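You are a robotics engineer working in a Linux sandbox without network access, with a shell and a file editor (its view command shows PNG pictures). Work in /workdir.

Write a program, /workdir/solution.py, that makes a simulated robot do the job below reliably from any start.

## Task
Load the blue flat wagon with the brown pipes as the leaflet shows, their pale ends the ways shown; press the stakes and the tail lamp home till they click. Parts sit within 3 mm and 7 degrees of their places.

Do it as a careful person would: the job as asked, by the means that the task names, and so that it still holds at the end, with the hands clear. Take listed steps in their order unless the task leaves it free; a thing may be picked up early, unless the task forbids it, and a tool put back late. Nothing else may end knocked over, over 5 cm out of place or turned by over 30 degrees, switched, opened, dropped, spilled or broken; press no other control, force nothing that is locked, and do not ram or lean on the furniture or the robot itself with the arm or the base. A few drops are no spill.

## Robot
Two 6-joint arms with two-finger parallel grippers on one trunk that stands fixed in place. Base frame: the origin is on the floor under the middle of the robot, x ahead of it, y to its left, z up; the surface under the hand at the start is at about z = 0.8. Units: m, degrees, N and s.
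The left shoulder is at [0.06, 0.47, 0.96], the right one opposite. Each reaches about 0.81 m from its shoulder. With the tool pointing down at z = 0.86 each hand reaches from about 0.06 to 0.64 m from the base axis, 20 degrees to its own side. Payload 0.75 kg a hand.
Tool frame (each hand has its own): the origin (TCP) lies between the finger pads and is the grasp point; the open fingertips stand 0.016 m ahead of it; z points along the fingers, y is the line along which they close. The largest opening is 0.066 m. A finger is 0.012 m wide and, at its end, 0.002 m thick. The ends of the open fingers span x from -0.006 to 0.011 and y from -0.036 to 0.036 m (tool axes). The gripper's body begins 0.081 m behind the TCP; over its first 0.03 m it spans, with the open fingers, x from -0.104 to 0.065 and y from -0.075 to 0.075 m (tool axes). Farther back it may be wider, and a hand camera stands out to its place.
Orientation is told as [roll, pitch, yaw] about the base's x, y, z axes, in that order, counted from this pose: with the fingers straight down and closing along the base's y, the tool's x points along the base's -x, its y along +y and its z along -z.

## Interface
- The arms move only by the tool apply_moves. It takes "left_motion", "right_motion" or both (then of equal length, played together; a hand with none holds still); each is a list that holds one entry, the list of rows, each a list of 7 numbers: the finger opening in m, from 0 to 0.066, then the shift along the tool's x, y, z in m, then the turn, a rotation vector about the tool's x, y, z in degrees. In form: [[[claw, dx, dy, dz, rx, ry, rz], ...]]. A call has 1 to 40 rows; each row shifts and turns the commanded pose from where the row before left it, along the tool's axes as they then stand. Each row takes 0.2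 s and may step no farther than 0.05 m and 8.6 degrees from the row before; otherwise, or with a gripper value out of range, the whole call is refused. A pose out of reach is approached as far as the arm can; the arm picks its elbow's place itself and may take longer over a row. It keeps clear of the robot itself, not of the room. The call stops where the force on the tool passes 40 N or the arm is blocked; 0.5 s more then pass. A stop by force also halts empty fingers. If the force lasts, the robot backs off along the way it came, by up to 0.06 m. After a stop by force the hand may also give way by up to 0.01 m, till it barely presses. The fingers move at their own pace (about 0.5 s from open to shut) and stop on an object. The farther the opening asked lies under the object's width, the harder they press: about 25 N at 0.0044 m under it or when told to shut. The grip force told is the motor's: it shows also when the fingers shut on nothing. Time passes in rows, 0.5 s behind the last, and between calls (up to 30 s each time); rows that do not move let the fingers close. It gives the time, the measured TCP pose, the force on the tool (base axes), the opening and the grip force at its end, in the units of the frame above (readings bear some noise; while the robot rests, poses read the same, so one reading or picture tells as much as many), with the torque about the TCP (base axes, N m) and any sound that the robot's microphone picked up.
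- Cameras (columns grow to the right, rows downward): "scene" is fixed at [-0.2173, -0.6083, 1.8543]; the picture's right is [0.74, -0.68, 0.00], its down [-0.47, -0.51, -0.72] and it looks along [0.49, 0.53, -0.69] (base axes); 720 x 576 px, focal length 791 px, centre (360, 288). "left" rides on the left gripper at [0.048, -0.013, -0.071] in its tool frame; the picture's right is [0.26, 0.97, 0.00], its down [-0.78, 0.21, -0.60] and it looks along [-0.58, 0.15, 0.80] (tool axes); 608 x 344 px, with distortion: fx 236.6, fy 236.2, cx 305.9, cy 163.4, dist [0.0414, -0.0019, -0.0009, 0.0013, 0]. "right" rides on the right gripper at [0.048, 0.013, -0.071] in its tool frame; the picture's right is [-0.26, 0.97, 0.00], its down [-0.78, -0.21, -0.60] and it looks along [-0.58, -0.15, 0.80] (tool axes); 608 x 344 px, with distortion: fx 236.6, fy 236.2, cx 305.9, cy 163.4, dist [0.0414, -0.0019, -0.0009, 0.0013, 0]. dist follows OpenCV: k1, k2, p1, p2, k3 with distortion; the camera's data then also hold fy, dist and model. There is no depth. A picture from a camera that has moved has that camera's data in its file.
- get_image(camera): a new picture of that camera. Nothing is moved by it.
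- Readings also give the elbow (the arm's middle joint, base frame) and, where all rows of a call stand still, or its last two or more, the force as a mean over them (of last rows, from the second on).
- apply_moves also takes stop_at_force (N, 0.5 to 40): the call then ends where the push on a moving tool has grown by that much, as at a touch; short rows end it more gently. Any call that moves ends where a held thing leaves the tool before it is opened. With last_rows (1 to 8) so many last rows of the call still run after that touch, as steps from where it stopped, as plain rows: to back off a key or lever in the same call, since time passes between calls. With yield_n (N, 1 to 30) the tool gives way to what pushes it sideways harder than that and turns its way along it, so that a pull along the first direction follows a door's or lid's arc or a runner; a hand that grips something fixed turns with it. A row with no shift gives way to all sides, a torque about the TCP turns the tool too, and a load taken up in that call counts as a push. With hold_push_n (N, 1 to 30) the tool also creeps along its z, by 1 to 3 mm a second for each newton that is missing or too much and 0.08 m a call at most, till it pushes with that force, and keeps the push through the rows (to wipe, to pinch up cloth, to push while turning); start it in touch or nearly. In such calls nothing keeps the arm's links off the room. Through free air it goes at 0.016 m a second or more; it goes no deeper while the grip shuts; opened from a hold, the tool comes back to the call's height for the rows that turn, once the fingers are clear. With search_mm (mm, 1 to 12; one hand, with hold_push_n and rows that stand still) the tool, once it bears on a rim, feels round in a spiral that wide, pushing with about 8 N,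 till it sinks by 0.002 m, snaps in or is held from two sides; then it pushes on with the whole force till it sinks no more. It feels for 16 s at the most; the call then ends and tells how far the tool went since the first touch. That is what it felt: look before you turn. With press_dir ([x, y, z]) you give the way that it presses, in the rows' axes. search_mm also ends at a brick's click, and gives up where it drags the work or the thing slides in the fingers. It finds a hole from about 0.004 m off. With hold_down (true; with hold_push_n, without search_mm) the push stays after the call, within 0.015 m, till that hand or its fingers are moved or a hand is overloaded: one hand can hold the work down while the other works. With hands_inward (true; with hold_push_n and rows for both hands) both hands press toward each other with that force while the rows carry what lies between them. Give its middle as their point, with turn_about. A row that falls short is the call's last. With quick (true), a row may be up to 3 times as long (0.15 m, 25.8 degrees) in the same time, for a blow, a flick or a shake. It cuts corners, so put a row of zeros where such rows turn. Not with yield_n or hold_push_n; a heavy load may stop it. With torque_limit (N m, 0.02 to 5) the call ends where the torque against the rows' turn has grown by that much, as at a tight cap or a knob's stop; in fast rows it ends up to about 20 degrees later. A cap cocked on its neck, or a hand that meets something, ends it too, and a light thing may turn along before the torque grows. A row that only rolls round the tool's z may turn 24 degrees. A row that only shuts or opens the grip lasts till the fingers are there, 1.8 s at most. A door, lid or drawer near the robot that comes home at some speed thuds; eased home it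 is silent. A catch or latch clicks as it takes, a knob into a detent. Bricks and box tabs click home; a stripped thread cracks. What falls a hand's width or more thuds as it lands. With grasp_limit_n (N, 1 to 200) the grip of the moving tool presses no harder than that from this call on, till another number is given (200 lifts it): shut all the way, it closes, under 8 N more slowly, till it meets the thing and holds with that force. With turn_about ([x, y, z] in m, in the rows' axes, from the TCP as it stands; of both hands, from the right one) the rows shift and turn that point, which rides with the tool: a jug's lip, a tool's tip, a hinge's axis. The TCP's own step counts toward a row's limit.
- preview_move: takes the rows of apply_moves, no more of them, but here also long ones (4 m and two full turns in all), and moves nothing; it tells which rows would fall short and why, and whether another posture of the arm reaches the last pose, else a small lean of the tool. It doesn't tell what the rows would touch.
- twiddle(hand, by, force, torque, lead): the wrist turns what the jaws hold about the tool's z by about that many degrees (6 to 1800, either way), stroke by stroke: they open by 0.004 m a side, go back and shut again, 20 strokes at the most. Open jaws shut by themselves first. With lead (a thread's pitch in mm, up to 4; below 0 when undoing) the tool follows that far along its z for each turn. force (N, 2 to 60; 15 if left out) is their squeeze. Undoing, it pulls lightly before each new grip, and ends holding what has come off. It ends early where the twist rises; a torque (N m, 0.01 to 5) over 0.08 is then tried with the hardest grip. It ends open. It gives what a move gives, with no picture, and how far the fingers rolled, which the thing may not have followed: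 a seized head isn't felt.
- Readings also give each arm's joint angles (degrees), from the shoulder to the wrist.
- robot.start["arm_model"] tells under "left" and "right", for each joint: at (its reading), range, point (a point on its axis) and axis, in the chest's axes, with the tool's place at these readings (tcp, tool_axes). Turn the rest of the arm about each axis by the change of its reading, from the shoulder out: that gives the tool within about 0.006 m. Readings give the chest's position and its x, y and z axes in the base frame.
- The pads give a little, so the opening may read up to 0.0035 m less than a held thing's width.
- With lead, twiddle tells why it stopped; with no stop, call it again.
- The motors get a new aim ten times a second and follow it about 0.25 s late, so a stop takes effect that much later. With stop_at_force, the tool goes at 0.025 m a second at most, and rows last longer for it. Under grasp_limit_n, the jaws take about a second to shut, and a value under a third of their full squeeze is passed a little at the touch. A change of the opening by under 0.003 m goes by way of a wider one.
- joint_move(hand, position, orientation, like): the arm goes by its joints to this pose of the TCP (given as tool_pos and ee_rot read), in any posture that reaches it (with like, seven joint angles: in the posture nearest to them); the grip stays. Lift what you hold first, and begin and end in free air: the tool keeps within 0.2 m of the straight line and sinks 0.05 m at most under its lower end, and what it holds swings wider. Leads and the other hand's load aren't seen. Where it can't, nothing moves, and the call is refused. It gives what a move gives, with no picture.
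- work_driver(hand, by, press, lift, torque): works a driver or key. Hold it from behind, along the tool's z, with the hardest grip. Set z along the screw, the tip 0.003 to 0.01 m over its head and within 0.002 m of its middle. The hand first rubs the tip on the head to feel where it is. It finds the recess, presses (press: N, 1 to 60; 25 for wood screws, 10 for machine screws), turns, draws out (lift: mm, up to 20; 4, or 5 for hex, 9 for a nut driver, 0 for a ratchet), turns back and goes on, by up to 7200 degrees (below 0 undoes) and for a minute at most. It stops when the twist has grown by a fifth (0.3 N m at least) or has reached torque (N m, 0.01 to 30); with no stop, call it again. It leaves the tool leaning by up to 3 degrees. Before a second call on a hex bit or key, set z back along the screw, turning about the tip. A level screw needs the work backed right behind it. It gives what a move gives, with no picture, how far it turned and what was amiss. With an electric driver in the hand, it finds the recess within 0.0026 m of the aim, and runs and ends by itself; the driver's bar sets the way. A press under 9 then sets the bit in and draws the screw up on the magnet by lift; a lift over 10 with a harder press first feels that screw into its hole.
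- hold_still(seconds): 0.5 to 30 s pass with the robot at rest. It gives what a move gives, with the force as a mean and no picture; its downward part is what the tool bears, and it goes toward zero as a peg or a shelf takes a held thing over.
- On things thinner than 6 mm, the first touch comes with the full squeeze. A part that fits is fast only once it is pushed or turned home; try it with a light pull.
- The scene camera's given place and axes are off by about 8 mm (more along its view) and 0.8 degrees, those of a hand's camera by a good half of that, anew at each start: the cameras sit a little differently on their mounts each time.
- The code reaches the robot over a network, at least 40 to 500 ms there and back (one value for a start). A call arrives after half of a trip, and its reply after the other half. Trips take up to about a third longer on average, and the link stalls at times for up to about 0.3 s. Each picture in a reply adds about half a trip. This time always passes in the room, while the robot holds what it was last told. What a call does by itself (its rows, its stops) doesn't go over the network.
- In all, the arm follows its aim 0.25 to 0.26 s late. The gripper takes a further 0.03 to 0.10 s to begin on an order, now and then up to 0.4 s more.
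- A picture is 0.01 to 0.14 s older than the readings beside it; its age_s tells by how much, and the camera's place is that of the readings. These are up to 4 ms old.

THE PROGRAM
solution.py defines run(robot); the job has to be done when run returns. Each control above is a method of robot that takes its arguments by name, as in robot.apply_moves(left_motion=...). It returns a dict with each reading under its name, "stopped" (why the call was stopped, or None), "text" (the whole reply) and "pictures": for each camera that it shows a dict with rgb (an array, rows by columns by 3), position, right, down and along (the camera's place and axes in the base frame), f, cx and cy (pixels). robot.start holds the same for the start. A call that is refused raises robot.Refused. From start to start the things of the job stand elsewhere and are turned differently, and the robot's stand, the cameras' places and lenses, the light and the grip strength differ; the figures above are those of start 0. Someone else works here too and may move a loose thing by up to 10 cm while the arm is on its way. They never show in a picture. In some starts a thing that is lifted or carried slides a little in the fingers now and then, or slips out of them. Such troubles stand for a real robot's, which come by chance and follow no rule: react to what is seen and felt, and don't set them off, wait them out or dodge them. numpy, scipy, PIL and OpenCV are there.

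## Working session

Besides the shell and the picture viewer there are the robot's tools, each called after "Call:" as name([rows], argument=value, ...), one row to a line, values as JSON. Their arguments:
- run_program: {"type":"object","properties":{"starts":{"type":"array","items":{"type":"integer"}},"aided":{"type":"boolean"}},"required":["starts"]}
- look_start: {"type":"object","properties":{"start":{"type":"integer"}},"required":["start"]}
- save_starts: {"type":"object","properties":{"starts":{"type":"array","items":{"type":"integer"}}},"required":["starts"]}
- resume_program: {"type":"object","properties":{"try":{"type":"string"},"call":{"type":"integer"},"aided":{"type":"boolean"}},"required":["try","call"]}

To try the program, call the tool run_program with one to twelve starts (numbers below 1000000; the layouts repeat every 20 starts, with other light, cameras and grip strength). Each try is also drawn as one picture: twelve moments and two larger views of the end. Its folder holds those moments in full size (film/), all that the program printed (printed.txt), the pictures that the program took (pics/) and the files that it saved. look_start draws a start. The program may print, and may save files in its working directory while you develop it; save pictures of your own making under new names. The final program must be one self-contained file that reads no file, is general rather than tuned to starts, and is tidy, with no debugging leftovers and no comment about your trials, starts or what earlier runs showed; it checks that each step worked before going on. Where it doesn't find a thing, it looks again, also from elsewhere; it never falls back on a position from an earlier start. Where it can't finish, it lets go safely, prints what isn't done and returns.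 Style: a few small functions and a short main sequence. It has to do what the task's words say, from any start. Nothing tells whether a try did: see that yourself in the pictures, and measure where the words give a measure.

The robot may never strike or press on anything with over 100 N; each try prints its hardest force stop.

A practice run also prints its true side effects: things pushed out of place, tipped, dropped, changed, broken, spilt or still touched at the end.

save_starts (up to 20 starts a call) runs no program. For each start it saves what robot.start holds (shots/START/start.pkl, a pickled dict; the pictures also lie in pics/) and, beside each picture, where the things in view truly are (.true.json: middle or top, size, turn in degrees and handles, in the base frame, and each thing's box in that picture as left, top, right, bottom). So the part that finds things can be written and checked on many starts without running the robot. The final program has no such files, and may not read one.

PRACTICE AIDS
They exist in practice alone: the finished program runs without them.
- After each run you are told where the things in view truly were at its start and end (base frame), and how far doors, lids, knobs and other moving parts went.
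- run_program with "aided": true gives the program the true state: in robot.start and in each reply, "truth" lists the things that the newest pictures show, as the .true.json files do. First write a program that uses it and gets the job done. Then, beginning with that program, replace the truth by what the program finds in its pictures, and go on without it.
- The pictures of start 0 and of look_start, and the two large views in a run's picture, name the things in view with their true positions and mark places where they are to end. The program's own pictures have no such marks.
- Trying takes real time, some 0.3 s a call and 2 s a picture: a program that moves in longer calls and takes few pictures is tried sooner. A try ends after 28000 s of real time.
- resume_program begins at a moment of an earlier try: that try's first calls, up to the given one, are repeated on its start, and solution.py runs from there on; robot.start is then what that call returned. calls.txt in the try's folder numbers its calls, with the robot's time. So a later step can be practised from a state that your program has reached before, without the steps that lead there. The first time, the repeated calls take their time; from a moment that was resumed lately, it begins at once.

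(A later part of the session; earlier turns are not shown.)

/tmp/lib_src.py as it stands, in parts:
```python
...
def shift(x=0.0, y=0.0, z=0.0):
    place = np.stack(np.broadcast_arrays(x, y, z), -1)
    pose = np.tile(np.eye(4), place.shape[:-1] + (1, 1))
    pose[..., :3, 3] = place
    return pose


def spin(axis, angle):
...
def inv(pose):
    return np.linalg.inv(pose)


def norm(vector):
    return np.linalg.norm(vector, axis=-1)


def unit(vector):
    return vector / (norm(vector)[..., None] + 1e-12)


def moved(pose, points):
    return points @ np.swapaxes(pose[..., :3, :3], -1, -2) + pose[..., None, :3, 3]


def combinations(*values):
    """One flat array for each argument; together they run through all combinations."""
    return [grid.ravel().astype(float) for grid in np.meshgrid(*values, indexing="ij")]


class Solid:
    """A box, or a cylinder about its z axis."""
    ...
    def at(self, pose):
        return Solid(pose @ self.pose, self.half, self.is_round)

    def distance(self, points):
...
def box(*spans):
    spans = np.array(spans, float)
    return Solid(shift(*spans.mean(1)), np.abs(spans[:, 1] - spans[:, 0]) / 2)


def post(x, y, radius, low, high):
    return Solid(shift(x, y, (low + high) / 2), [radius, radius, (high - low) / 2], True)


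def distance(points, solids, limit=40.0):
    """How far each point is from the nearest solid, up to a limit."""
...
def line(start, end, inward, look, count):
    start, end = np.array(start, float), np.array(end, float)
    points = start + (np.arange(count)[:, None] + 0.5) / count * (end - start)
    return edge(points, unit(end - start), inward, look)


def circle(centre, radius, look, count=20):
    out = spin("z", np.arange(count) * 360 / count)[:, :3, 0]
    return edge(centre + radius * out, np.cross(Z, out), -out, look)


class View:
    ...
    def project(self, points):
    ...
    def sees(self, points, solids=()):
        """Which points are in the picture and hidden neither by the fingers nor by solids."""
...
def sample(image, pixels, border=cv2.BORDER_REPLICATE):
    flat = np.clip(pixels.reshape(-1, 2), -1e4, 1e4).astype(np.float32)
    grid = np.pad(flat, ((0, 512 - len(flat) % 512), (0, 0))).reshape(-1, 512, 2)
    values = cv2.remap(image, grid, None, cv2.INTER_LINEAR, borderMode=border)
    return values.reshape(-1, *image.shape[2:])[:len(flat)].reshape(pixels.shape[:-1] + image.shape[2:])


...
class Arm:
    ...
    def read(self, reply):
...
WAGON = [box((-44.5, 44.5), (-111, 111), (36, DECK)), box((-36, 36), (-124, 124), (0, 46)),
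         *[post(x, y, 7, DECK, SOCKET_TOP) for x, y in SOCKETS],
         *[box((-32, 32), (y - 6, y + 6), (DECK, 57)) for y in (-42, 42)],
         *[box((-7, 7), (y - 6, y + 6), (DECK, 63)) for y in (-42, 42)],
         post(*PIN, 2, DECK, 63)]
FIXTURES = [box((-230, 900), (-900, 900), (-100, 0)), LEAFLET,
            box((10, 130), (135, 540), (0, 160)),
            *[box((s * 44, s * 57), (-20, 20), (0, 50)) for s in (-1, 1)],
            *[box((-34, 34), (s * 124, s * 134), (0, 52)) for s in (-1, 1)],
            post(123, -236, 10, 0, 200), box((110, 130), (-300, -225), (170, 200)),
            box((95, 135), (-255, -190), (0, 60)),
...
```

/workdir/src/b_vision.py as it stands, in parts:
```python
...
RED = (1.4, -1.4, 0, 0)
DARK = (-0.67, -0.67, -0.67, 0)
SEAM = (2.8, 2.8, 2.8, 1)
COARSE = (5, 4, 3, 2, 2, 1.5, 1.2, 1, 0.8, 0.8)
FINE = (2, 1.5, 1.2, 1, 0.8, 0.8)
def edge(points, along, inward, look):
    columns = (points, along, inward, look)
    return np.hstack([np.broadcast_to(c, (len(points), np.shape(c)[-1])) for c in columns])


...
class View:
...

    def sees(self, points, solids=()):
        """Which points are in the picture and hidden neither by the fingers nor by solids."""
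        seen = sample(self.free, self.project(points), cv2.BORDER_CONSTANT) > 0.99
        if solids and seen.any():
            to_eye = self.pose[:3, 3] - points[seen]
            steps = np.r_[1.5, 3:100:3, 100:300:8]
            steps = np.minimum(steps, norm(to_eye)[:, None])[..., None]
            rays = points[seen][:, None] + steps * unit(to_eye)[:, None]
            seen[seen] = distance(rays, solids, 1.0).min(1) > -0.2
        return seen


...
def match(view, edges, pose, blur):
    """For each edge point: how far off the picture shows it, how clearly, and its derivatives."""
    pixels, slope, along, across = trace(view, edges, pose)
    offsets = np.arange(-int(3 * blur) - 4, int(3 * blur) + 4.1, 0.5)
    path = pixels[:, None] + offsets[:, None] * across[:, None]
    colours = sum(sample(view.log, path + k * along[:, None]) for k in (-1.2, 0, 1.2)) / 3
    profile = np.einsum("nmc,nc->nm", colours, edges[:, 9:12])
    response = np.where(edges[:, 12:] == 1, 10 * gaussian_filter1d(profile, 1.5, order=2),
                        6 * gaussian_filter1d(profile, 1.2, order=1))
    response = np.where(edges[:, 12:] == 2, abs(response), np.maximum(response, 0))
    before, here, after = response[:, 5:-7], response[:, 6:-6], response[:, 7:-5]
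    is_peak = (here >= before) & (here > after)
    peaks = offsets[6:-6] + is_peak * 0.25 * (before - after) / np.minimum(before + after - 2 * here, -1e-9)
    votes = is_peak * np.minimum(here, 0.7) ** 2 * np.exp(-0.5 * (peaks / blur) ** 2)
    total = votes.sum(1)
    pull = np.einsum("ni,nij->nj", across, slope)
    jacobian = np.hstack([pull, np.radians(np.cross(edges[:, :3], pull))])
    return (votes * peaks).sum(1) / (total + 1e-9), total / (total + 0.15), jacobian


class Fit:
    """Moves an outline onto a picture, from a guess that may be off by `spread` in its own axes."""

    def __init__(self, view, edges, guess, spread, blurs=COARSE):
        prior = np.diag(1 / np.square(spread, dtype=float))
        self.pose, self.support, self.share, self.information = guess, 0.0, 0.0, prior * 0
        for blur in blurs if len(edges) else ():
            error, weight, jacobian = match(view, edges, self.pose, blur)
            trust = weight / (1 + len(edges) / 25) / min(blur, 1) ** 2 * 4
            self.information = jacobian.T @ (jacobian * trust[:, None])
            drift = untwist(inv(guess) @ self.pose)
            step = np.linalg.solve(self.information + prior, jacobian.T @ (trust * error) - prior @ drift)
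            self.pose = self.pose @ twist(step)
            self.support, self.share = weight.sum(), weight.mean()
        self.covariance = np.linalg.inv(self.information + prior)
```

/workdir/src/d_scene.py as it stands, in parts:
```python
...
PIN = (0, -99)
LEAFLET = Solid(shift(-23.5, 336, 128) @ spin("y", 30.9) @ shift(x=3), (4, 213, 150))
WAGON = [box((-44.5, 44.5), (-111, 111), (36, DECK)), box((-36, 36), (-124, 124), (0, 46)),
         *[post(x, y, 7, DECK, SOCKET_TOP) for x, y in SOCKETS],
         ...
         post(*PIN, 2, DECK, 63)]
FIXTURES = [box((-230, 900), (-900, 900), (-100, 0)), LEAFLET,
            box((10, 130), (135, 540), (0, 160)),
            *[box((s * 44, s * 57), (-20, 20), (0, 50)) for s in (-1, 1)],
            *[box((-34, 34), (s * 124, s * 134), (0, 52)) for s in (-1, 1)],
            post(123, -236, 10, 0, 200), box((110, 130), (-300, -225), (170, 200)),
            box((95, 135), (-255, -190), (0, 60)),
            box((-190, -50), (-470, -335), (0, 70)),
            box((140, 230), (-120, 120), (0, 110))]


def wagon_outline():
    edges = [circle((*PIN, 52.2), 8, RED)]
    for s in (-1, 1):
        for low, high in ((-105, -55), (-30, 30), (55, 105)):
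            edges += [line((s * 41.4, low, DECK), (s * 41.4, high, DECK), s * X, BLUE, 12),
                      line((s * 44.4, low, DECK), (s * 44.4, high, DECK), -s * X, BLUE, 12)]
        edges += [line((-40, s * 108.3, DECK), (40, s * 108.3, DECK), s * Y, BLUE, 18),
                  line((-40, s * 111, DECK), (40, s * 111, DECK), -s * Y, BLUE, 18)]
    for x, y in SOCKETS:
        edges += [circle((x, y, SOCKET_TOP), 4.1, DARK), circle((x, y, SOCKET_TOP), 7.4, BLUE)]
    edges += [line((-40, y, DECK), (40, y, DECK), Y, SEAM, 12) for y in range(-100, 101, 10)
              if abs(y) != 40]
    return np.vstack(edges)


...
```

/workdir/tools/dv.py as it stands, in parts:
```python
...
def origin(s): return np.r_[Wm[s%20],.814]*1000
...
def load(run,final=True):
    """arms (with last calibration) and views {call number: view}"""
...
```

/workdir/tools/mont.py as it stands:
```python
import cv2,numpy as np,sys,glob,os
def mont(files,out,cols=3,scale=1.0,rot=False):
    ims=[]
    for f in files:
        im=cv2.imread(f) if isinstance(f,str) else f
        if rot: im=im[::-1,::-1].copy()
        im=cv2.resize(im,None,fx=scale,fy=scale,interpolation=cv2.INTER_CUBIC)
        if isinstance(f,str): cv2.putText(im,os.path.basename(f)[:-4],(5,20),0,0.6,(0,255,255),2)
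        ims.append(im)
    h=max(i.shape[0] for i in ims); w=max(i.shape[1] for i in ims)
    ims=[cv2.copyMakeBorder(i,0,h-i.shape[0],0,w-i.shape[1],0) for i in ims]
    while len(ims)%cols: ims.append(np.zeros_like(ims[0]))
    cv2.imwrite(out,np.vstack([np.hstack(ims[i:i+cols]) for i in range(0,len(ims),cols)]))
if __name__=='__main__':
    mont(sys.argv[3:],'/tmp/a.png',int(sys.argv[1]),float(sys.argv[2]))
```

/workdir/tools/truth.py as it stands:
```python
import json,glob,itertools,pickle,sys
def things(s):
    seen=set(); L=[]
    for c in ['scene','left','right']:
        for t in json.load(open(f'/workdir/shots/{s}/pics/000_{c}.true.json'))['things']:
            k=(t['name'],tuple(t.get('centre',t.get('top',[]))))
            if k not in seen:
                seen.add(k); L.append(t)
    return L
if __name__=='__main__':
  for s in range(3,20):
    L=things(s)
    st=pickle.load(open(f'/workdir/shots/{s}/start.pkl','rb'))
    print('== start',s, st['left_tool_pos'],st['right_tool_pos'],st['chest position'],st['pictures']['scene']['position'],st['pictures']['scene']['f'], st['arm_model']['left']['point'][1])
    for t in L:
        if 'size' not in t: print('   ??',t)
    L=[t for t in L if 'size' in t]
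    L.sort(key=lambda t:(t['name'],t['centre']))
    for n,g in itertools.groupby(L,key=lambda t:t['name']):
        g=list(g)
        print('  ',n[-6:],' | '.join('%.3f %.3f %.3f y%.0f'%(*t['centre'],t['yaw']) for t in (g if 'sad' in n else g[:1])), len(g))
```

View /tmp/a.png

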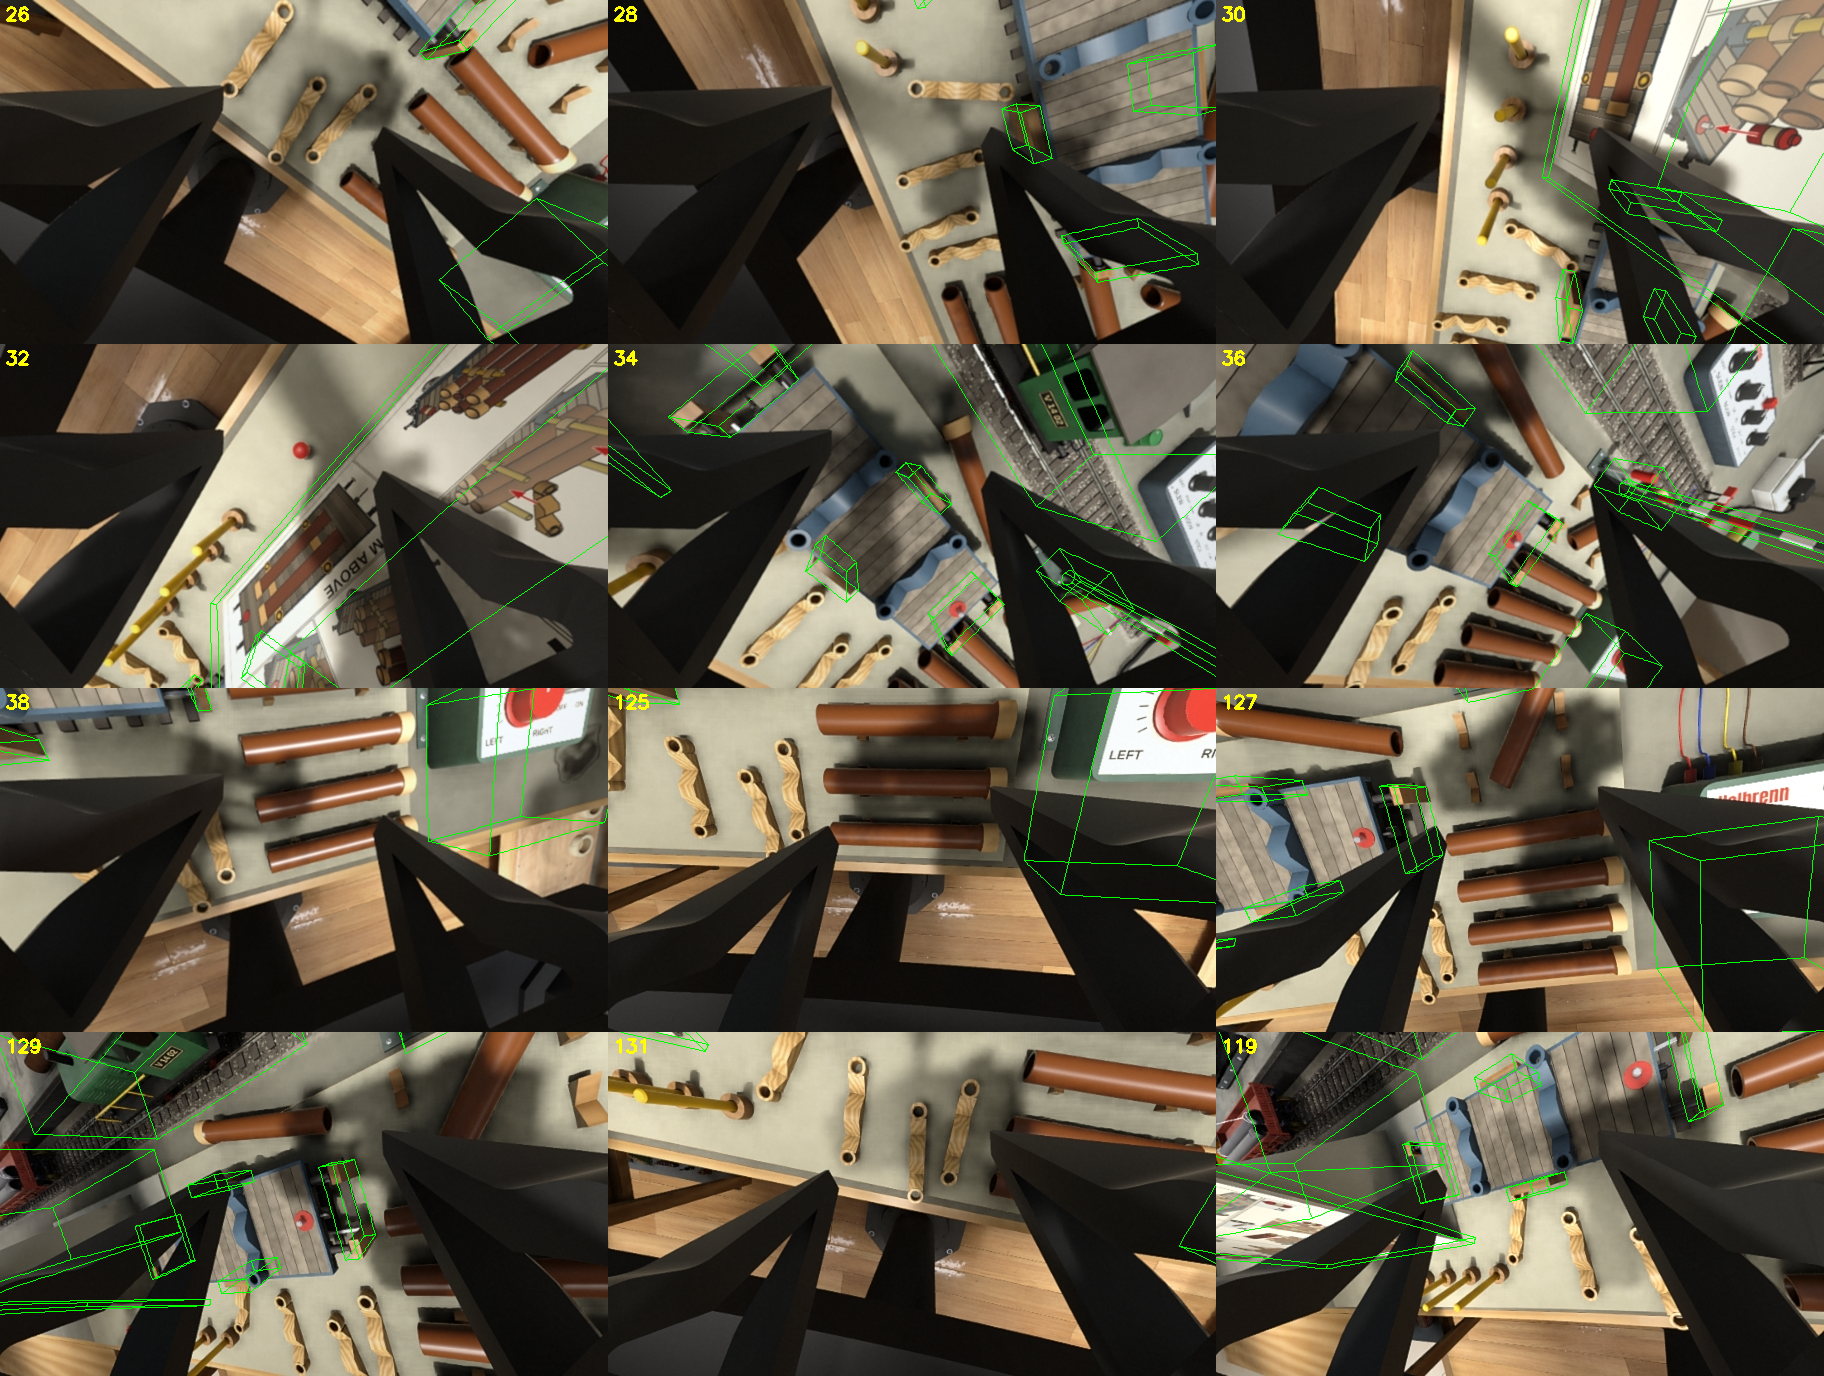

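```bash
cd /workdir && cat >> tools/dv.py <<'E'
from truth import things
def true_parts(s,L=None):
    out=[]
    for t in (L or things(s%20)):
        k=t['name'].split()[-1]
        if k in('pipe','stake','saddle','lamp') and 'centre' in t: out.append((k,np.array(t['centre'])*1000-origin(s),t['yaw']+90,t))
    return out
E
python - <<'E'
import sys; sys.path.insert(0,'tools')
from dv import *
A,V,N=load('008_start13'); res=0.5
y,x=np.meshgrid(np.arange(250,-420,-res),np.arange(260,-200,-res)); P=np.stack([x,y,0*x+4],-1)
best=np.full(x.shape,-1e9); out=np.zeros(x.shape+(3,),np.uint8)
for v in V.values():
    uv=v.project(P); d=v.pose[:3,3]-P; sc=unit(d)[...,2]*3-norm(d)/400-1e3*(sample(v.free,uv,cv2.BORDER_CONSTANT)<1)
    m=sc>best; best[m]=sc[m]; out[m]=sample(v.rgb,uv)[m][:,::-1]
for g in range(-400,260,20):
    u=int((250-g)/res); cv2.line(out,(u,0),(u,12),(0,255,255)); cv2.putText(out,str(g),(u-14,26),0,0.35,(0,255,255))
    w=int((260-g)/res); cv2.line(out,(0,w),(12,w),(0,255,255)); cv2.putText(out,str(g),(14,w+4),0,0.35,(0,255,255))
    for h in range(-200,260,20): cv2.circle(out,(u,int((260-h)/res)),1,(0,255,255),-1)
cv2.imwrite('/tmp/a.png',out)
for s in(0,8,11,13):
    A,V,N=load(f'008_start{s}'); S={}
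    for v in V.values():
        g=np.stack(combinations(np.arange(-185,100,8),np.arange(-310,500,8),0),-1); g=g[v.sees(g,WAGON+FIXTURES[1:])]
        if len(g)<50: continue
        c=sample(v.log,v.project(g)); ref=np.median(c,0)
        f=lambda c:np.c_[c[:,0]-c[:,1],c[:,1]-c[:,2],c.mean(1)]
        S.setdefault('ref',[]).append(f(ref[None])); S.setdefault('board',[]).append(f(c-ref))
        for k,p,yaw,t in true_parts(s):
            T=shift(*p)@spin('z',yaw); l=np.linspace(-1,1,9)[:,None]
            for nm,pts in {'pipe':[('pipe',l*X*50)],'stake':[('stake',l*Z*25+10*Z)],'saddle':[('saddle',l*X*28)],'lamp':[('lamp',l*Z*0+11*Z)]}[k]+([('collar',np.array([[0,-70,8]])@spin('z',yaw)[:3,:3])] if k=='pipe' and abs(yaw)<2 else []):
                pts=moved(T@(spin('z',90) if k=='saddle' or k=='pipe' and nm=='pipe' else np.eye(4)) if nm!='collar' else T,pts); pts=pts[v.sees(pts,WAGON+FIXTURES[1:])]
                if len(pts): S.setdefault(nm,[]).append(f(sample(v.log,v.project(pts))-ref))
    print(s); 
    for k,c in S.items(): c=np.vstack(c); print('  ',k,len(c),*np.percentile(c,[15,50,85],axis=0).T)
E
```

```text
0
   ref 29 [0.05 0.08 0.24] [0.16 0.18 0.22] [4.81 5.14 5.28]
   board 25637 [-0.08 -0.01  0.19] [-0.05 -0.01  0.19] [-0.73 -0.    0.24]
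   pipe 675 [0.04 0.19 0.39] [-0.06  0.08  0.32] [-0.6  -0.26  0.08]
   collar 56 [-0.24 -0.09  0.05] [-0.03  0.05  0.17] [0.05 0.33 0.65]
   saddle 477 [-0.17 -0.02  0.08] [-0.05 -0.02  0.14] [-0.24  0.1   0.27]
   stake 315 [0.17 0.2  0.23] [0.74 1.04 1.29] [-1.01 -0.76 -0.63]
   lamp 36 [0.7  0.79 0.88] [-0.05 -0.02 -0.01] [-0.64 -0.54 -0.5 ]
8
   ref 29 [0.07 0.08 0.24] [0.18 0.2  0.24] [4.73 5.05 5.19]
   board 25599 [-0.09 -0.02  0.18] [-0.06 -0.02  0.19] [-0.76 -0.01  0.25]
   pipe 678 [0.07 0.19 0.38] [-0.04  0.08  0.29] [-0.6  -0.23  0.06]
   collar 58 [-0.28 -0.09  0.05] [-0.07  0.06  0.14] [0.03 0.46 0.69]
   saddle 493 [-0.06 -0.02  0.11] [-0.05 -0.01  0.17] [-0.37  0.04  0.24]
   stake 348 [0.16 0.19 0.23] [0.82 1.04 1.23] [-1.   -0.78 -0.63]
   lamp 36 [0.3  0.77 1.05] [-0.02 -0.01  0.11] [-1.37 -0.45 -0.23]
11
   ref 17 [-0.01 -0.    0.11] [0.13 0.14 0.15] [5.   5.26 5.32]
   board 11763 [-0.05 -0.01  0.18] [-0.04 -0.02  0.19] [-0.63 -0.    0.17]
   saddle 346 [-0.05 -0.01  0.04] [-0.04 -0.02  0.11] [-0.15  0.06  0.19]
   pipe 218 [0.23 0.37 0.43] [0.09 0.25 0.36] [-0.63 -0.39 -0.12]
   stake 151 [0.13 0.19 0.23] [0.5  0.91 1.11] [-0.92 -0.69 -0.5 ]
   collar 16 [-0.15 -0.06 -0.  ] [-0.12 -0.04  0.07] [0.24 0.36 0.56]
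   lamp 27 [0.57 0.79 0.9 ] [-0.07 -0.01  0.01] [-0.77 -0.6  -0.17]
13
   ref 30 [0.04 0.06 0.1 ] [0.15 0.17 0.2 ] [4.89 5.09 5.21]
   board 25558 [-0.05 -0.02  0.16] [-0.06 -0.02  0.17] [-0.73 -0.    0.23]
   pipe 590 [0.13 0.24 0.42] [-0.03  0.11  0.3 ] [-0.6  -0.3   0.01]
   saddle 708 [-0.03 -0.01  0.11] [-0.04 -0.02  0.16] [-0.37  0.07  0.25]
   stake 370 [0.16 0.2  0.22] [0.7  0.96 1.21] [-0.93 -0.74 -0.56]
   collar 32 [-0.21 -0.05  0.02] [-0.04  0.06  0.13] [-0.04  0.33  0.6 ]
   lamp 54 [0.39 0.72 0.77] [-0.12 -0.04  0.16] [-0.55 -0.47 -0.21]
```

View /tmp/a.png

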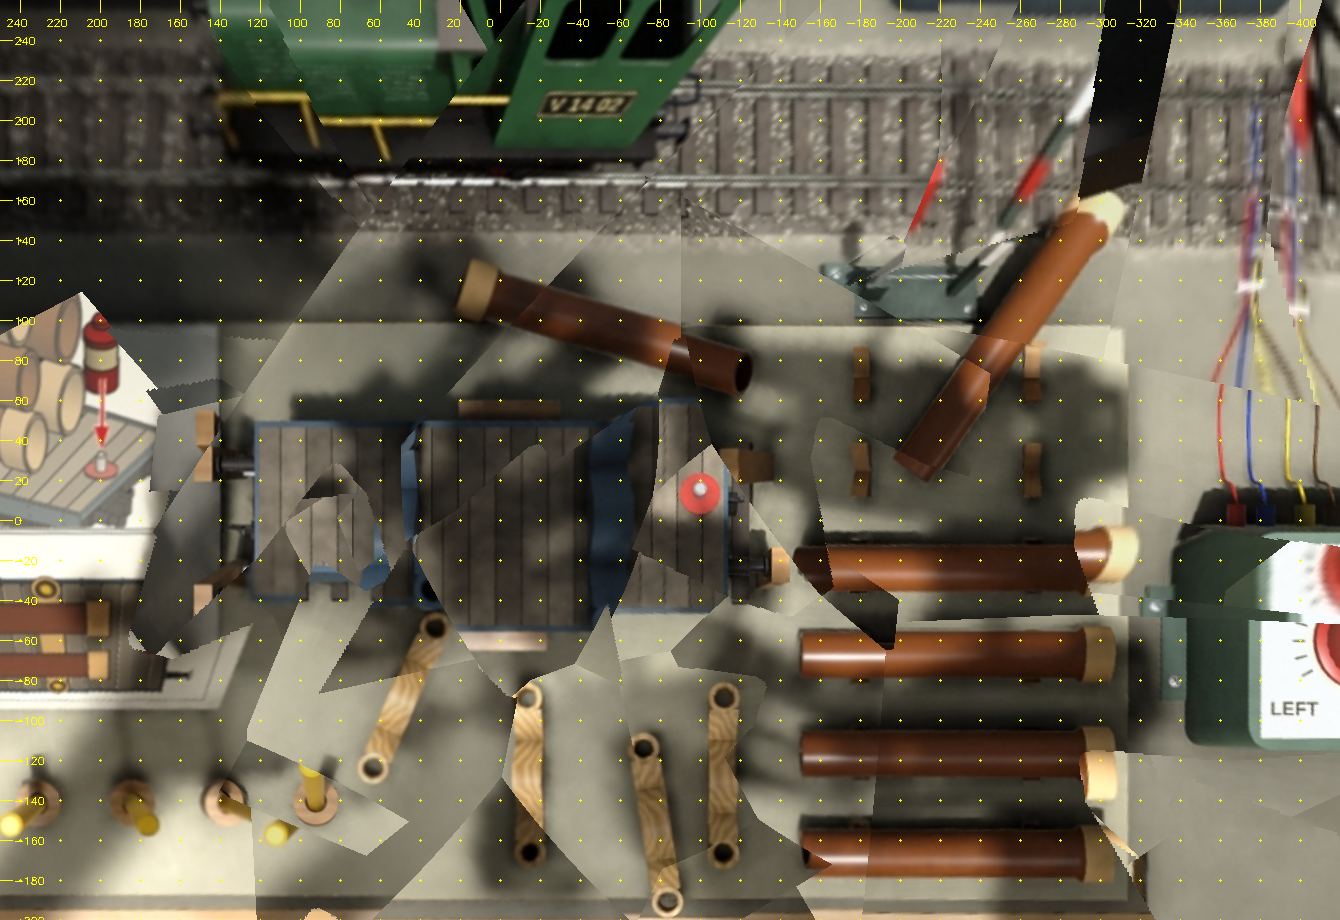

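```bash
cd /workdir && sed -i "s/t\['yaw'\]+90,t))/t['yaw']+90*(k=='saddle'),t))/" tools/dv.py && python - <<'E'
import sys; sys.path.insert(0,'tools')
from dv import *
plot=np.full((2,600,800,3),255,np.uint8); col=dict(board=(150,150,150),pipe=(0,60,140),collar=(255,0,255),saddle=(0,170,0),stake=(0,200,255),lamp=(0,0,255),cup=(255,0,0),chock=(255,200,0))
f=lambda c:np.c_[c[:,0]-c[:,1],c[:,1]-c[:,2],c.mean(1)]
for s in(0,8,11,13):
    A,V,N=load(f'008_start{s}'); S={}; refs=[]
    for v in list(V.values())[2:]:
        g=np.stack(combinations(np.arange(-180,95,8),np.arange(-310,500,8),0),-1); g=g[v.sees(g,WAGON+FIXTURES[1:])]
        if len(g)<50: continue
        c=f(sample(v.log,v.project(g))); sat=c[:,0]+c[:,1]; c2=c[(c[:,2]>np.median(c[:,2]))]; sat=c2[:,0]+c2[:,1]; ref=np.median(c2[sat<=np.percentile(sat,60)],0); refs.append(np.r_[ref,v.arm=='left'])
        S.setdefault('board',[]).append((c-ref)[::12])
        for k,p,yaw,t in true_parts(s):
            T=shift(*p)@spin('z',yaw); l=np.linspace(-1,1,7)[:,None]
            for nm,pts in {'pipe':[('pipe',l*X*50),('collar',np.array([[69,0,3.]]))][:1+(abs(yaw+90)<2)],'stake':[('stake',l*Z*25+10*Z),('cup',np.array([[8,0,-30],[-8,0,-30.]]))],'saddle':[('saddle',l*X*28)],'lamp':[('lamp',l*Z*0+11*Z)]}[k]:
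                pts=moved(T,pts); pts=pts[v.sees(pts,WAGON+FIXTURES[1:])&(unit(v.pose[:3,3]-pts)[:,2]>.7)]
                if len(pts): S.setdefault(nm,[]).append(f(sample(v.log,v.project(pts)))-ref)
    refs=np.array(refs); print(s,[(np.median(refs[refs[:,3]==h],0)[:3],refs[refs[:,3]==h].std(0)[:3]) for h in(0,1) if (refs[:,3]==h).any()])
    for k,c in S.items():
        for a,b,l in np.vstack(c):
            cv2.circle(plot[0],(int(150+a*500),int(520-b*350)),1,col[k],-1); cv2.circle(plot[1],(int(150+(a+b)*350),int(150-l*250)),1,col[k],-1)
for t in np.arange(-0.2,1.6,.2):
    cv2.putText(plot[0],'%.1f'%t,(int(140+t*500),595),0,.4,0); cv2.putText(plot[0],'%.1f'%t,(0,int(524-t*350)),0,.4,0); cv2.putText(plot[1],'%.1f'%t,(int(140+t*350),595),0,.4,0); cv2.putText(plot[1],'%.1f'%(.2-t),(0,int(154-(.2-t)*250)),0,.4,0)
cv2.imwrite('/tmp/a.png',np.hstack(plot))
E
```

```text
0 [(array([0.06, 0.16, 5.37], dtype=float32), array([0. , 0. , 0.1], dtype=float32)), (array([0.04, 0.14, 5.34], dtype=float32), array([0. , 0. , 0.1], dtype=float32))]
8 [(array([0.03, 0.15, 5.33], dtype=float32), array([0.01, 0.01, 0.09], dtype=float32)), (array([0.05, 0.16, 5.3 ], dtype=float32), array([0.  , 0.  , 0.06], dtype=float32))]
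11 [(array([-0.02,  0.11,  5.39], dtype=float32), array([0.  , 0.  , 0.07], dtype=float32))]
13 [(array([0.03, 0.14, 5.28], dtype=float32), array([0.  , 0.  , 0.08], dtype=float32)), (array([0.02, 0.12, 5.3 ], dtype=float32), array([0.  , 0.  , 0.06], dtype=float32))]
```

View /tmp/a.png

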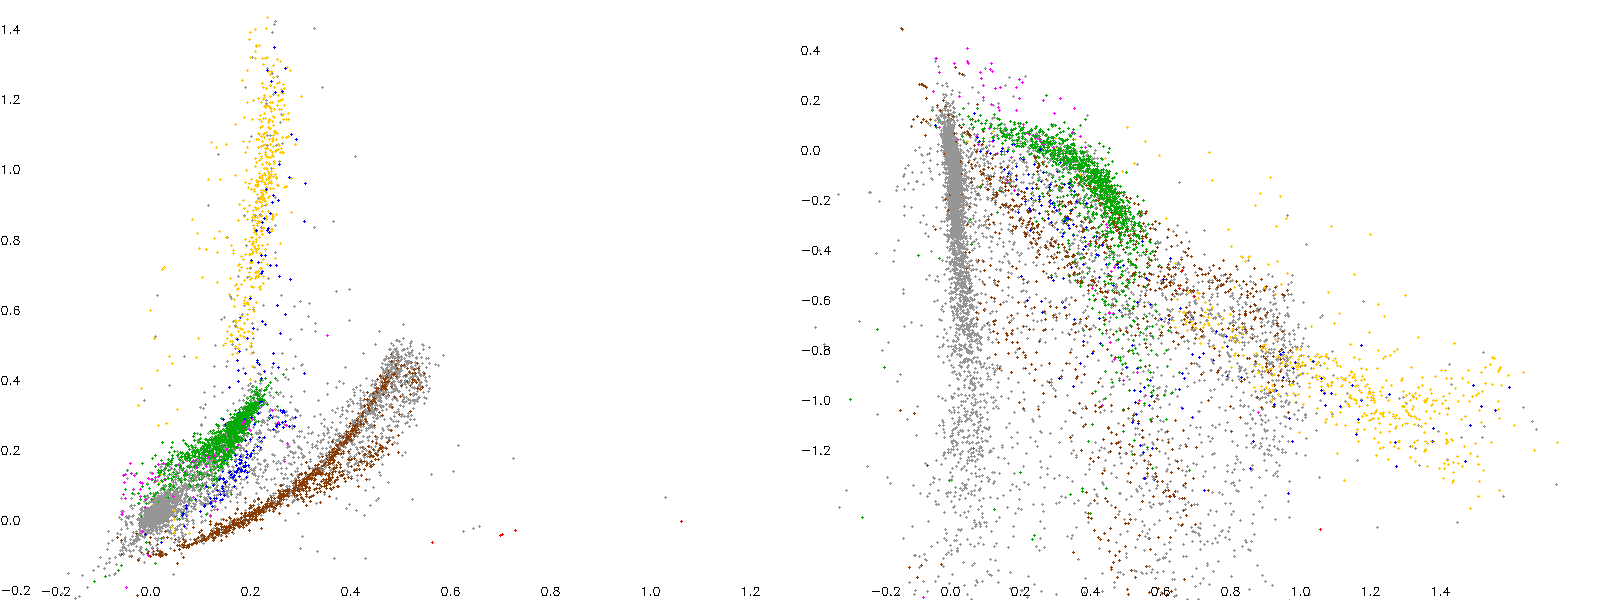

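```bash
cd /workdir/src && python - <<'E'
s=open('d_scene.py').read()
old=s[s.index('LEAFLET = '):s.index('WAGON = [')]
s=s.replace(old,'''BOARD = ((-188, 99), (-314, 560))
CRADLES = [(-162 + 47 * number, -224) for number in range(6)]
LEAFLET = Solid(shift(-19, 342, 128) @ spin("y", 30) @ shift(x=2), (4, 213, 151))
''')
old=s[s.index('FIXTURES = '):s.index('def wagon_outline')]
s=s.replace(old,'''FIXTURES = [box((-230, 900), (-900, 900), (-100, 0)),
            LEAFLET, box((10, 130), (135, 550), (0, 160)),
            *[box((s * 44, s * 57), (-21, 21), (0, 48)) for s in (-1, 1)],
            *[box((-34, 34), (s * 124, s * 134), (0, 52)) for s in (-1, 1)],
            *[box((x - 13, x + 13), (y + d - 4, y + d + 4), (0, 10)) for x, y in CRADLES for d in (-42, 42)],
            post(121, -231, 9, 0, 205), box((110, 130), (-300, -215), (170, 205)),
            box((100, 128), (-240, -162), (0, 6)), box((110, 135), (-215, -160), (0, 65)),
            box((-115, 5), (-480, -338), (0, 75)),
            box((160, 230), (-110, 150), (0, 110))]


''')
open('d_scene.py','w').write(s)
s=open('b_vision.py').read()
s=s.replace('''DARK = (''','''YELLOW = (0.4, 0.9, -1.3, 0)
BROWN = (2.6, -2, -0.6, 0)
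WOOD = (2.2, 0.6, -1.5, 0)
DARK = (''')
s=s.replace('''    response = np.where(edges[:, 12:] == 2, abs(response), np.maximum(response, 0))
''','''    response = np.maximum(response, 0)
''')
s=s.replace('''    def sees(self, points''','''    def colours(self, tint):
        """How much each pixel looks like each material, given the board's tint."""
        red = self.log[..., 0] - self.log[..., 1] - tint[0]
        yellow = self.log[..., 1] - self.log[..., 2] - tint[1]
        maps = {"yellow": np.clip((yellow - red - 0.18) / 0.2, 0, 1),
                "red": np.clip((red - yellow - 0.33) / 0.2, 0, 1)}
        maps["brown"] = np.clip((red - 0.7 * yellow - 0.06) / 0.08, 0, 1) * (1 - maps["red"])
        maps["wood"] = np.clip((red + yellow - 0.08) / 0.15, 0, 1) * np.clip(1 - sum(maps.values()), 0, 1)
        return {name: cv2.GaussianBlur(image * self.free, (0, 0), 1).astype(np.float32)
                for name, image in maps.items()}

    def sees(self, points''')
s=s.replace("""class Fit:
    \"\"\"Moves""","""class Fit:
    \"\"\"Moves""")
open('b_vision.py','w').write(s)
E
cat > e_parts.py <<'E'
# ---------------------------------------------------------------- the parts (long axis: x)

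UPRIGHT = spin("y", -90)
# The top of half a saddle, as x and z from its middle: hump, groove and shoulder.
SADDLE_TOP = np.array([(0, 6), (5, 6), (19, -1.5), (31, 4.5)])
RING_TOP = 2.5


def rod(radius, start, end):
    return post(0, 0, radius, start, end).at(spin("y", 90))


def rod_outline(eye, radius, start, end, look, ends=(-1, 1), spacing=3.0):
    """The silhouette of a cylinder round the x axis."""
    facing = np.degrees(np.arctan2(eye[2], eye[1]))
    grazing = np.degrees(np.arccos(min(radius / norm(eye[1:]), 1)))
    edges = [line(start * X + radius * out, end * X + radius * out, -out, look, int((end - start) / spacing))
             for out in spin("x", facing + np.array([-grazing, grazing]))[:, :3, 1]]
    for side in ends:
        out = spin("x", np.arange(0, 360, 15))[:, :3, 1]
        rim = (start if side < 0 else end) * X + radius * out
        on_silhouette = (((eye - rim) * out).sum(1) > 0) != (side * (eye - rim)[:, 0] > 0)
        edges.append(edge(rim, np.cross(X, out), -out - side * X, look)[on_silhouette])
    return np.vstack(edges)


def stake_outline(eye):
    return np.vstack([rod_outline(eye, 4, -39, 39, YELLOW, (), 2),
                      rod_outline(eye, 3.6, -39.8, 39.8, YELLOW, spacing=100)])


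def pipe_outline(eye):
    return np.vstack([rod_outline(eye, 11, -75, 60, BROWN, (-1,), 4),
                      rod_outline(eye, 12.7, 62, 75, WOOD, (1,))])


def lamp_outline(eye):
    return np.vstack([rod_outline(eye, 7, -12, -5, RED, spacing=1.5), rod_outline(eye, 7, 4, 9, RED, spacing=1.5)])


def saddle_outline(eye):
    edges = []
    for end in (-1, 1):
        for (x0, z0), (x1, z1) in zip(SADDLE_TOP, SADDLE_TOP[1:]):
            edges += [line((end * x0, 6 * s, z0), (end * x1, 6 * s, z1), -s * Y, WOOD, int((x1 - x0) / 2.4))
                      for s in (-1, 1)]
        rim = circle((38 * end, 0, RING_TOP), 7, WOOD, 24)
        edges += [rim[abs(rim[:, 0]) > 34], circle((38 * end, 0, RING_TOP - 0.6), 4.5, np.negative(WOOD), 24)]
    return np.vstack(edges)


def marks(colour, weight, xs, ys=(0,), z=0):
    """Points of a part that have a colour, or with a weight below zero have not."""
    return colour, weight, np.stack(combinations(xs, ys, z), -1)


class Kind:
    """What is known of a kind of part: its shape, its looks and the ways it can lie."""

    def __init__(self, name, count, width, solids, balls, outline, colours, rests):
        self.name, self.count, self.width, self.solids = name, count, width, solids
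        self.balls = np.array([(x, 0, z, radius) for x, z, radius in balls], float)
        self.outline, self.colours, self.rests = outline, colours, rests


STAKE = Kind("stake", 4, 8, [rod(4, -40, 40)], [(x, 0, 4) for x in np.linspace(-36, 36, 13)], stake_outline,
             [marks("yellow", 1, range(-24, 37, 10)), marks("yellow", -0.5, (-10, 20), (-9, 9))],
             [shift(z=40) @ UPRIGHT, shift(z=4)])
PIPE = Kind("pipe", 6, 22, [rod(11, -75, 62), rod(12.7, 62, 75)],
            [(x, 0, 11) for x in np.linspace(-66, 54, 13)] + [(65, 0, 13)], pipe_outline,
            [marks("brown", 1, range(-66, 55, 20), (-6, 6)), marks("brown", -0.5, (-55, -20, 20, 50), (-18, 18)),
             marks("brown", -0.3, (-86, 72))],
            [shift(z=15)])
SADDLE = Kind("saddle", 4, 12, [box((-31, 31), (-6, 6), (-6, -1.5)), box((-9, 9), (-6, 6), (-6, 4)),
                                *[post(x, 0, 7, -6, RING_TOP) for x in (-38, 38)]],
              [(x, 0, 6) for x in np.linspace(-39, 39, 11)], saddle_outline,
              [marks("wood", 0.8, range(-28, 29, 8), (-3, 3), 2), marks("wood", 0.2, (-38, 38), (-6, 6), 2),
               marks("wood", -0.6, (-30, -10, 10, 30), (-14, 14)), marks("wood", -0.3, (-52, 52))],
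              [shift(z=6)])
LAMP = Kind("lamp", 1, 14, [rod(7, -12, 9), rod(3, 9, 12)], [(-5, 0, 7), (4, 0, 7)], lamp_outline,
            [marks("red", 1, (8, 10), (-3, 3), (-3, 3)), marks("red", -0.6, (9,), (-13, 13), (-13, 13))],
            [shift(z=12) @ UPRIGHT, shift(z=7)])
KINDS = (STAKE, PIPE, SADDLE, LAMP)


def fit_part(view, kind, guess, frame, spread, solids, blurs=COARSE):
    """Fits a part whose guess is as doubtful as `spread` in the axes of `frame`."""
    inside, pose = inv(frame) @ guess, guess
    for schedule in (blurs, FINE):
        edges = kind.outline((inv(pose) @ view.pose)[:3, 3])
        seen = view.sees(moved(pose, edges[:, :3]), solids + [solid.at(pose) for solid in kind.solids])
        edges = edges[seen]
        edges[:, :3] = moved(inside, edges[:, :3])
        edges[:, 3:9] = (edges[:, 3:9].reshape(-1, 3) @ inside[:3, :3].T).reshape(-1, 6)
        fit = Fit(view, edges, frame, spread, schedule, pose @ inv(inside))
        pose = fit.pose @ inside
    fit.pose, fit.seen = pose, seen.mean()
    return fit


def likeness(view, maps, kind, poses):
    return sum(weight * sample(maps[colour], view.project(moved(poses, points)), cv2.BORDER_CONSTANT).mean(-1)
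               for colour, weight, points in kind.colours)


def board_tint(views):
    """The board's colour in one camera, from its brightest and greyest pixels."""
    points = np.stack(combinations(*[np.arange(*span, 8) for span in BOARD], 0), -1)
    colour = np.vstack([sample(view.log, view.project(points[view.sees(points, WAGON + [LEAFLET])])) for view in views])
    colour = colour[colour.sum(1) > np.median(colour.sum(1))]
    tint = -np.diff(colour, axis=1)
    return np.median(tint[tint.sum(1) < np.percentile(tint.sum(1), 60)], 0)


def search_parts(view, tint, kind, solids):
    """Fits of the parts of a kind that lie or stand on or beside the board."""
    maps, found = view.colours(tint), []
    ground = np.stack(combinations(np.arange(-195, 150, 3), np.arange(-330, 560, 3), 0), -1)
    for rest in kind.rests:
        colour, _, points = kind.colours[0]
        middle = ground + moved(rest, points).mean(0) * Z
        middle = middle[sample(maps[colour], view.project(middle), cv2.BORDER_CONSTANT) > 0.3]
        middle = middle[view.sees(middle, solids) & (norm(middle - view.pose[:3, 3]) < 400)]
        yaws = [0] if rest[2, 0] > 0.5 else np.arange(0, 180 if kind is SADDLE else 360, 6)
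        poses = (shift(middle[:, :1], middle[:, 1:2]) @ spin("z", np.array(yaws)) @ rest).reshape(-1, 4, 4)
        poses = poses[sample(maps[colour], view.project(moved(poses, points[[1, -2]]))).min(1) > 0.1]
        scores = likeness(view, maps, kind, poses) if len(poses) else np.zeros(0)
        for _ in range(kind.count + 2):
            if not len(poses) or scores.max() < 0.45:
                break
            guess = poses[scores.argmax()]
            fit = fit_part(view, kind, guess, shift(*guess[:3, 3]), (5, 5, 3 if kind is PIPE else 1, 2, 2, 8), solids)
            fit.likeness = likeness(view, maps, kind, fit.pose)
            found.append(fit)
            apart = distance(poses[:, :3, 3], [solid.at(guess) for solid in kind.solids]) > 6
            poses, scores = poses[apart], scores[apart]
    return found


E
python - <<'E'
s=open('b_vision.py').read()
s=s.replace("spread, blurs=COARSE):\n        prior","spread, blurs=COARSE, start=None):\n        prior").replace("self.pose, self.support, self.share, self.information = guess, 0.0, 0.0, prior * 0","self.pose = guess if start is None else start\n        self.support, self.share, self.information = 0.0, 0.0, prior * 0")
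open('b_vision.py','w').write(s)
E
cd ..; cat > dev/d1.py <<'E'
import sys; sys.path.insert(0,'/workdir/tools')
from dv import *
out=[]
for run in sys.argv[1:]:
    s=int(run.split('start')[1]); A,V,N=load(run); TP=true_parts(s); t0=time.time()
    tint={h:board_tint([v for v in V.values() if v.arm==h]) for h in A if any(v.arm==h for v in V.values())}
    for v in list(V.values())[2:]:
        for k in KINDS:
            for f in search_parts(v,tint[v.arm],k,WAGON+FIXTURES):
                c=min([t for t in TP if t[0]==k.name],key=lambda t:norm(t[1]-f.pose[:3,3])); e=f.pose[:3,3]-c[1]
                dy=(np.degrees(np.arctan2(f.pose[1,0],f.pose[0,0]))-c[2]+90)%180-90 if k in(PIPE,SADDLE) else np.degrees(np.arccos(f.pose[2,0]))
                out.append((run,v.n,k.name,f.pose,e,dy,f.share,f.seen,f.likeness,f.support))
    print(run,tint,time.time()-t0)
pickle.dump(out,open('/tmp/d1.pkl','wb'))
for k in KINDS:
    o=[r for r in out if r[2]==k.name]; good=np.array([norm(r[4])<6 and abs(r[5])<6 for r in o]); E=np.array([[*r[4],*r[5:]] for r in o])
    print(k.name,good.sum(),(~good).sum(),'mean',E[good,:4].mean(0),'sd',E[good,:4].std(0))
    print('  good share/seen/like',*np.percentile(E[good,4:7],[5,25,50],axis=0).T,'bad',*(np.percentile(E[~good,4:7],[50,90,100],axis=0).T if (~good).any() else []))
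E
python dev/d1.py 008_start0 008_start8 008_start11 008_start13
```

```text
008_start0 {'left': array([0.04, 0.14], dtype=float32), 'right': array([0.06, 0.16], dtype=float32)} 6.365404844284058
008_start8 {'left': array([0.05, 0.16], dtype=float32), 'right': array([0.03, 0.15], dtype=float32)} 6.717980861663818
008_start11 {'left': array([-0.02,  0.11], dtype=float32)} 2.606473922729492
008_start13 {'left': array([0.02, 0.13], dtype=float32), 'right': array([0.03, 0.14], dtype=float32)} 6.448013544082642
stake 92 139 mean [ 0.67 -0.02 -0.05  2.51] sd [2.2  2.93 0.32 1.72]
  good share/seen/like [0.46 0.59 0.63] [0.68 0.89 0.97] [0.41 0.6  0.82] bad [0.6  0.73 0.76] [0.98 1.   1.  ] [0.74 0.98 1.  ]
pipe 26 179 mean [ 0.32  0.41 -2.08  0.03] sd [1.79 1.44 2.03 0.7 ]
  good share/seen/like [0.6  0.65 0.69] [0.4  0.64 0.92] [0.42 0.79 0.99] bad [0.61 0.71 0.74] [0.77 0.96 1.  ] [0.78 1.   1.  ]
saddle 172 185 mean [-0.26  0.92  0.73  0.18] sd [1.24 1.02 0.52 1.61]
  good share/seen/like [0.35 0.43 0.48] [0.54 0.75 1.  ] [0.58 0.76 0.85] bad [0.22 0.32 0.58] [0.86 1.   1.  ] [0.48 0.66 0.84]
lamp 4 49 mean [ 0.64  2.55 -0.67  1.77] sd [0.67 1.75 0.24 1.37]
  good share/seen/like [0.55 0.58 0.6 ] [0.51 0.67 0.75] [0.47 0.67 0.87] bad [0.3  0.44 0.75] [0.82 0.84 0.84] [0.48 0.87 1.  ]
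```

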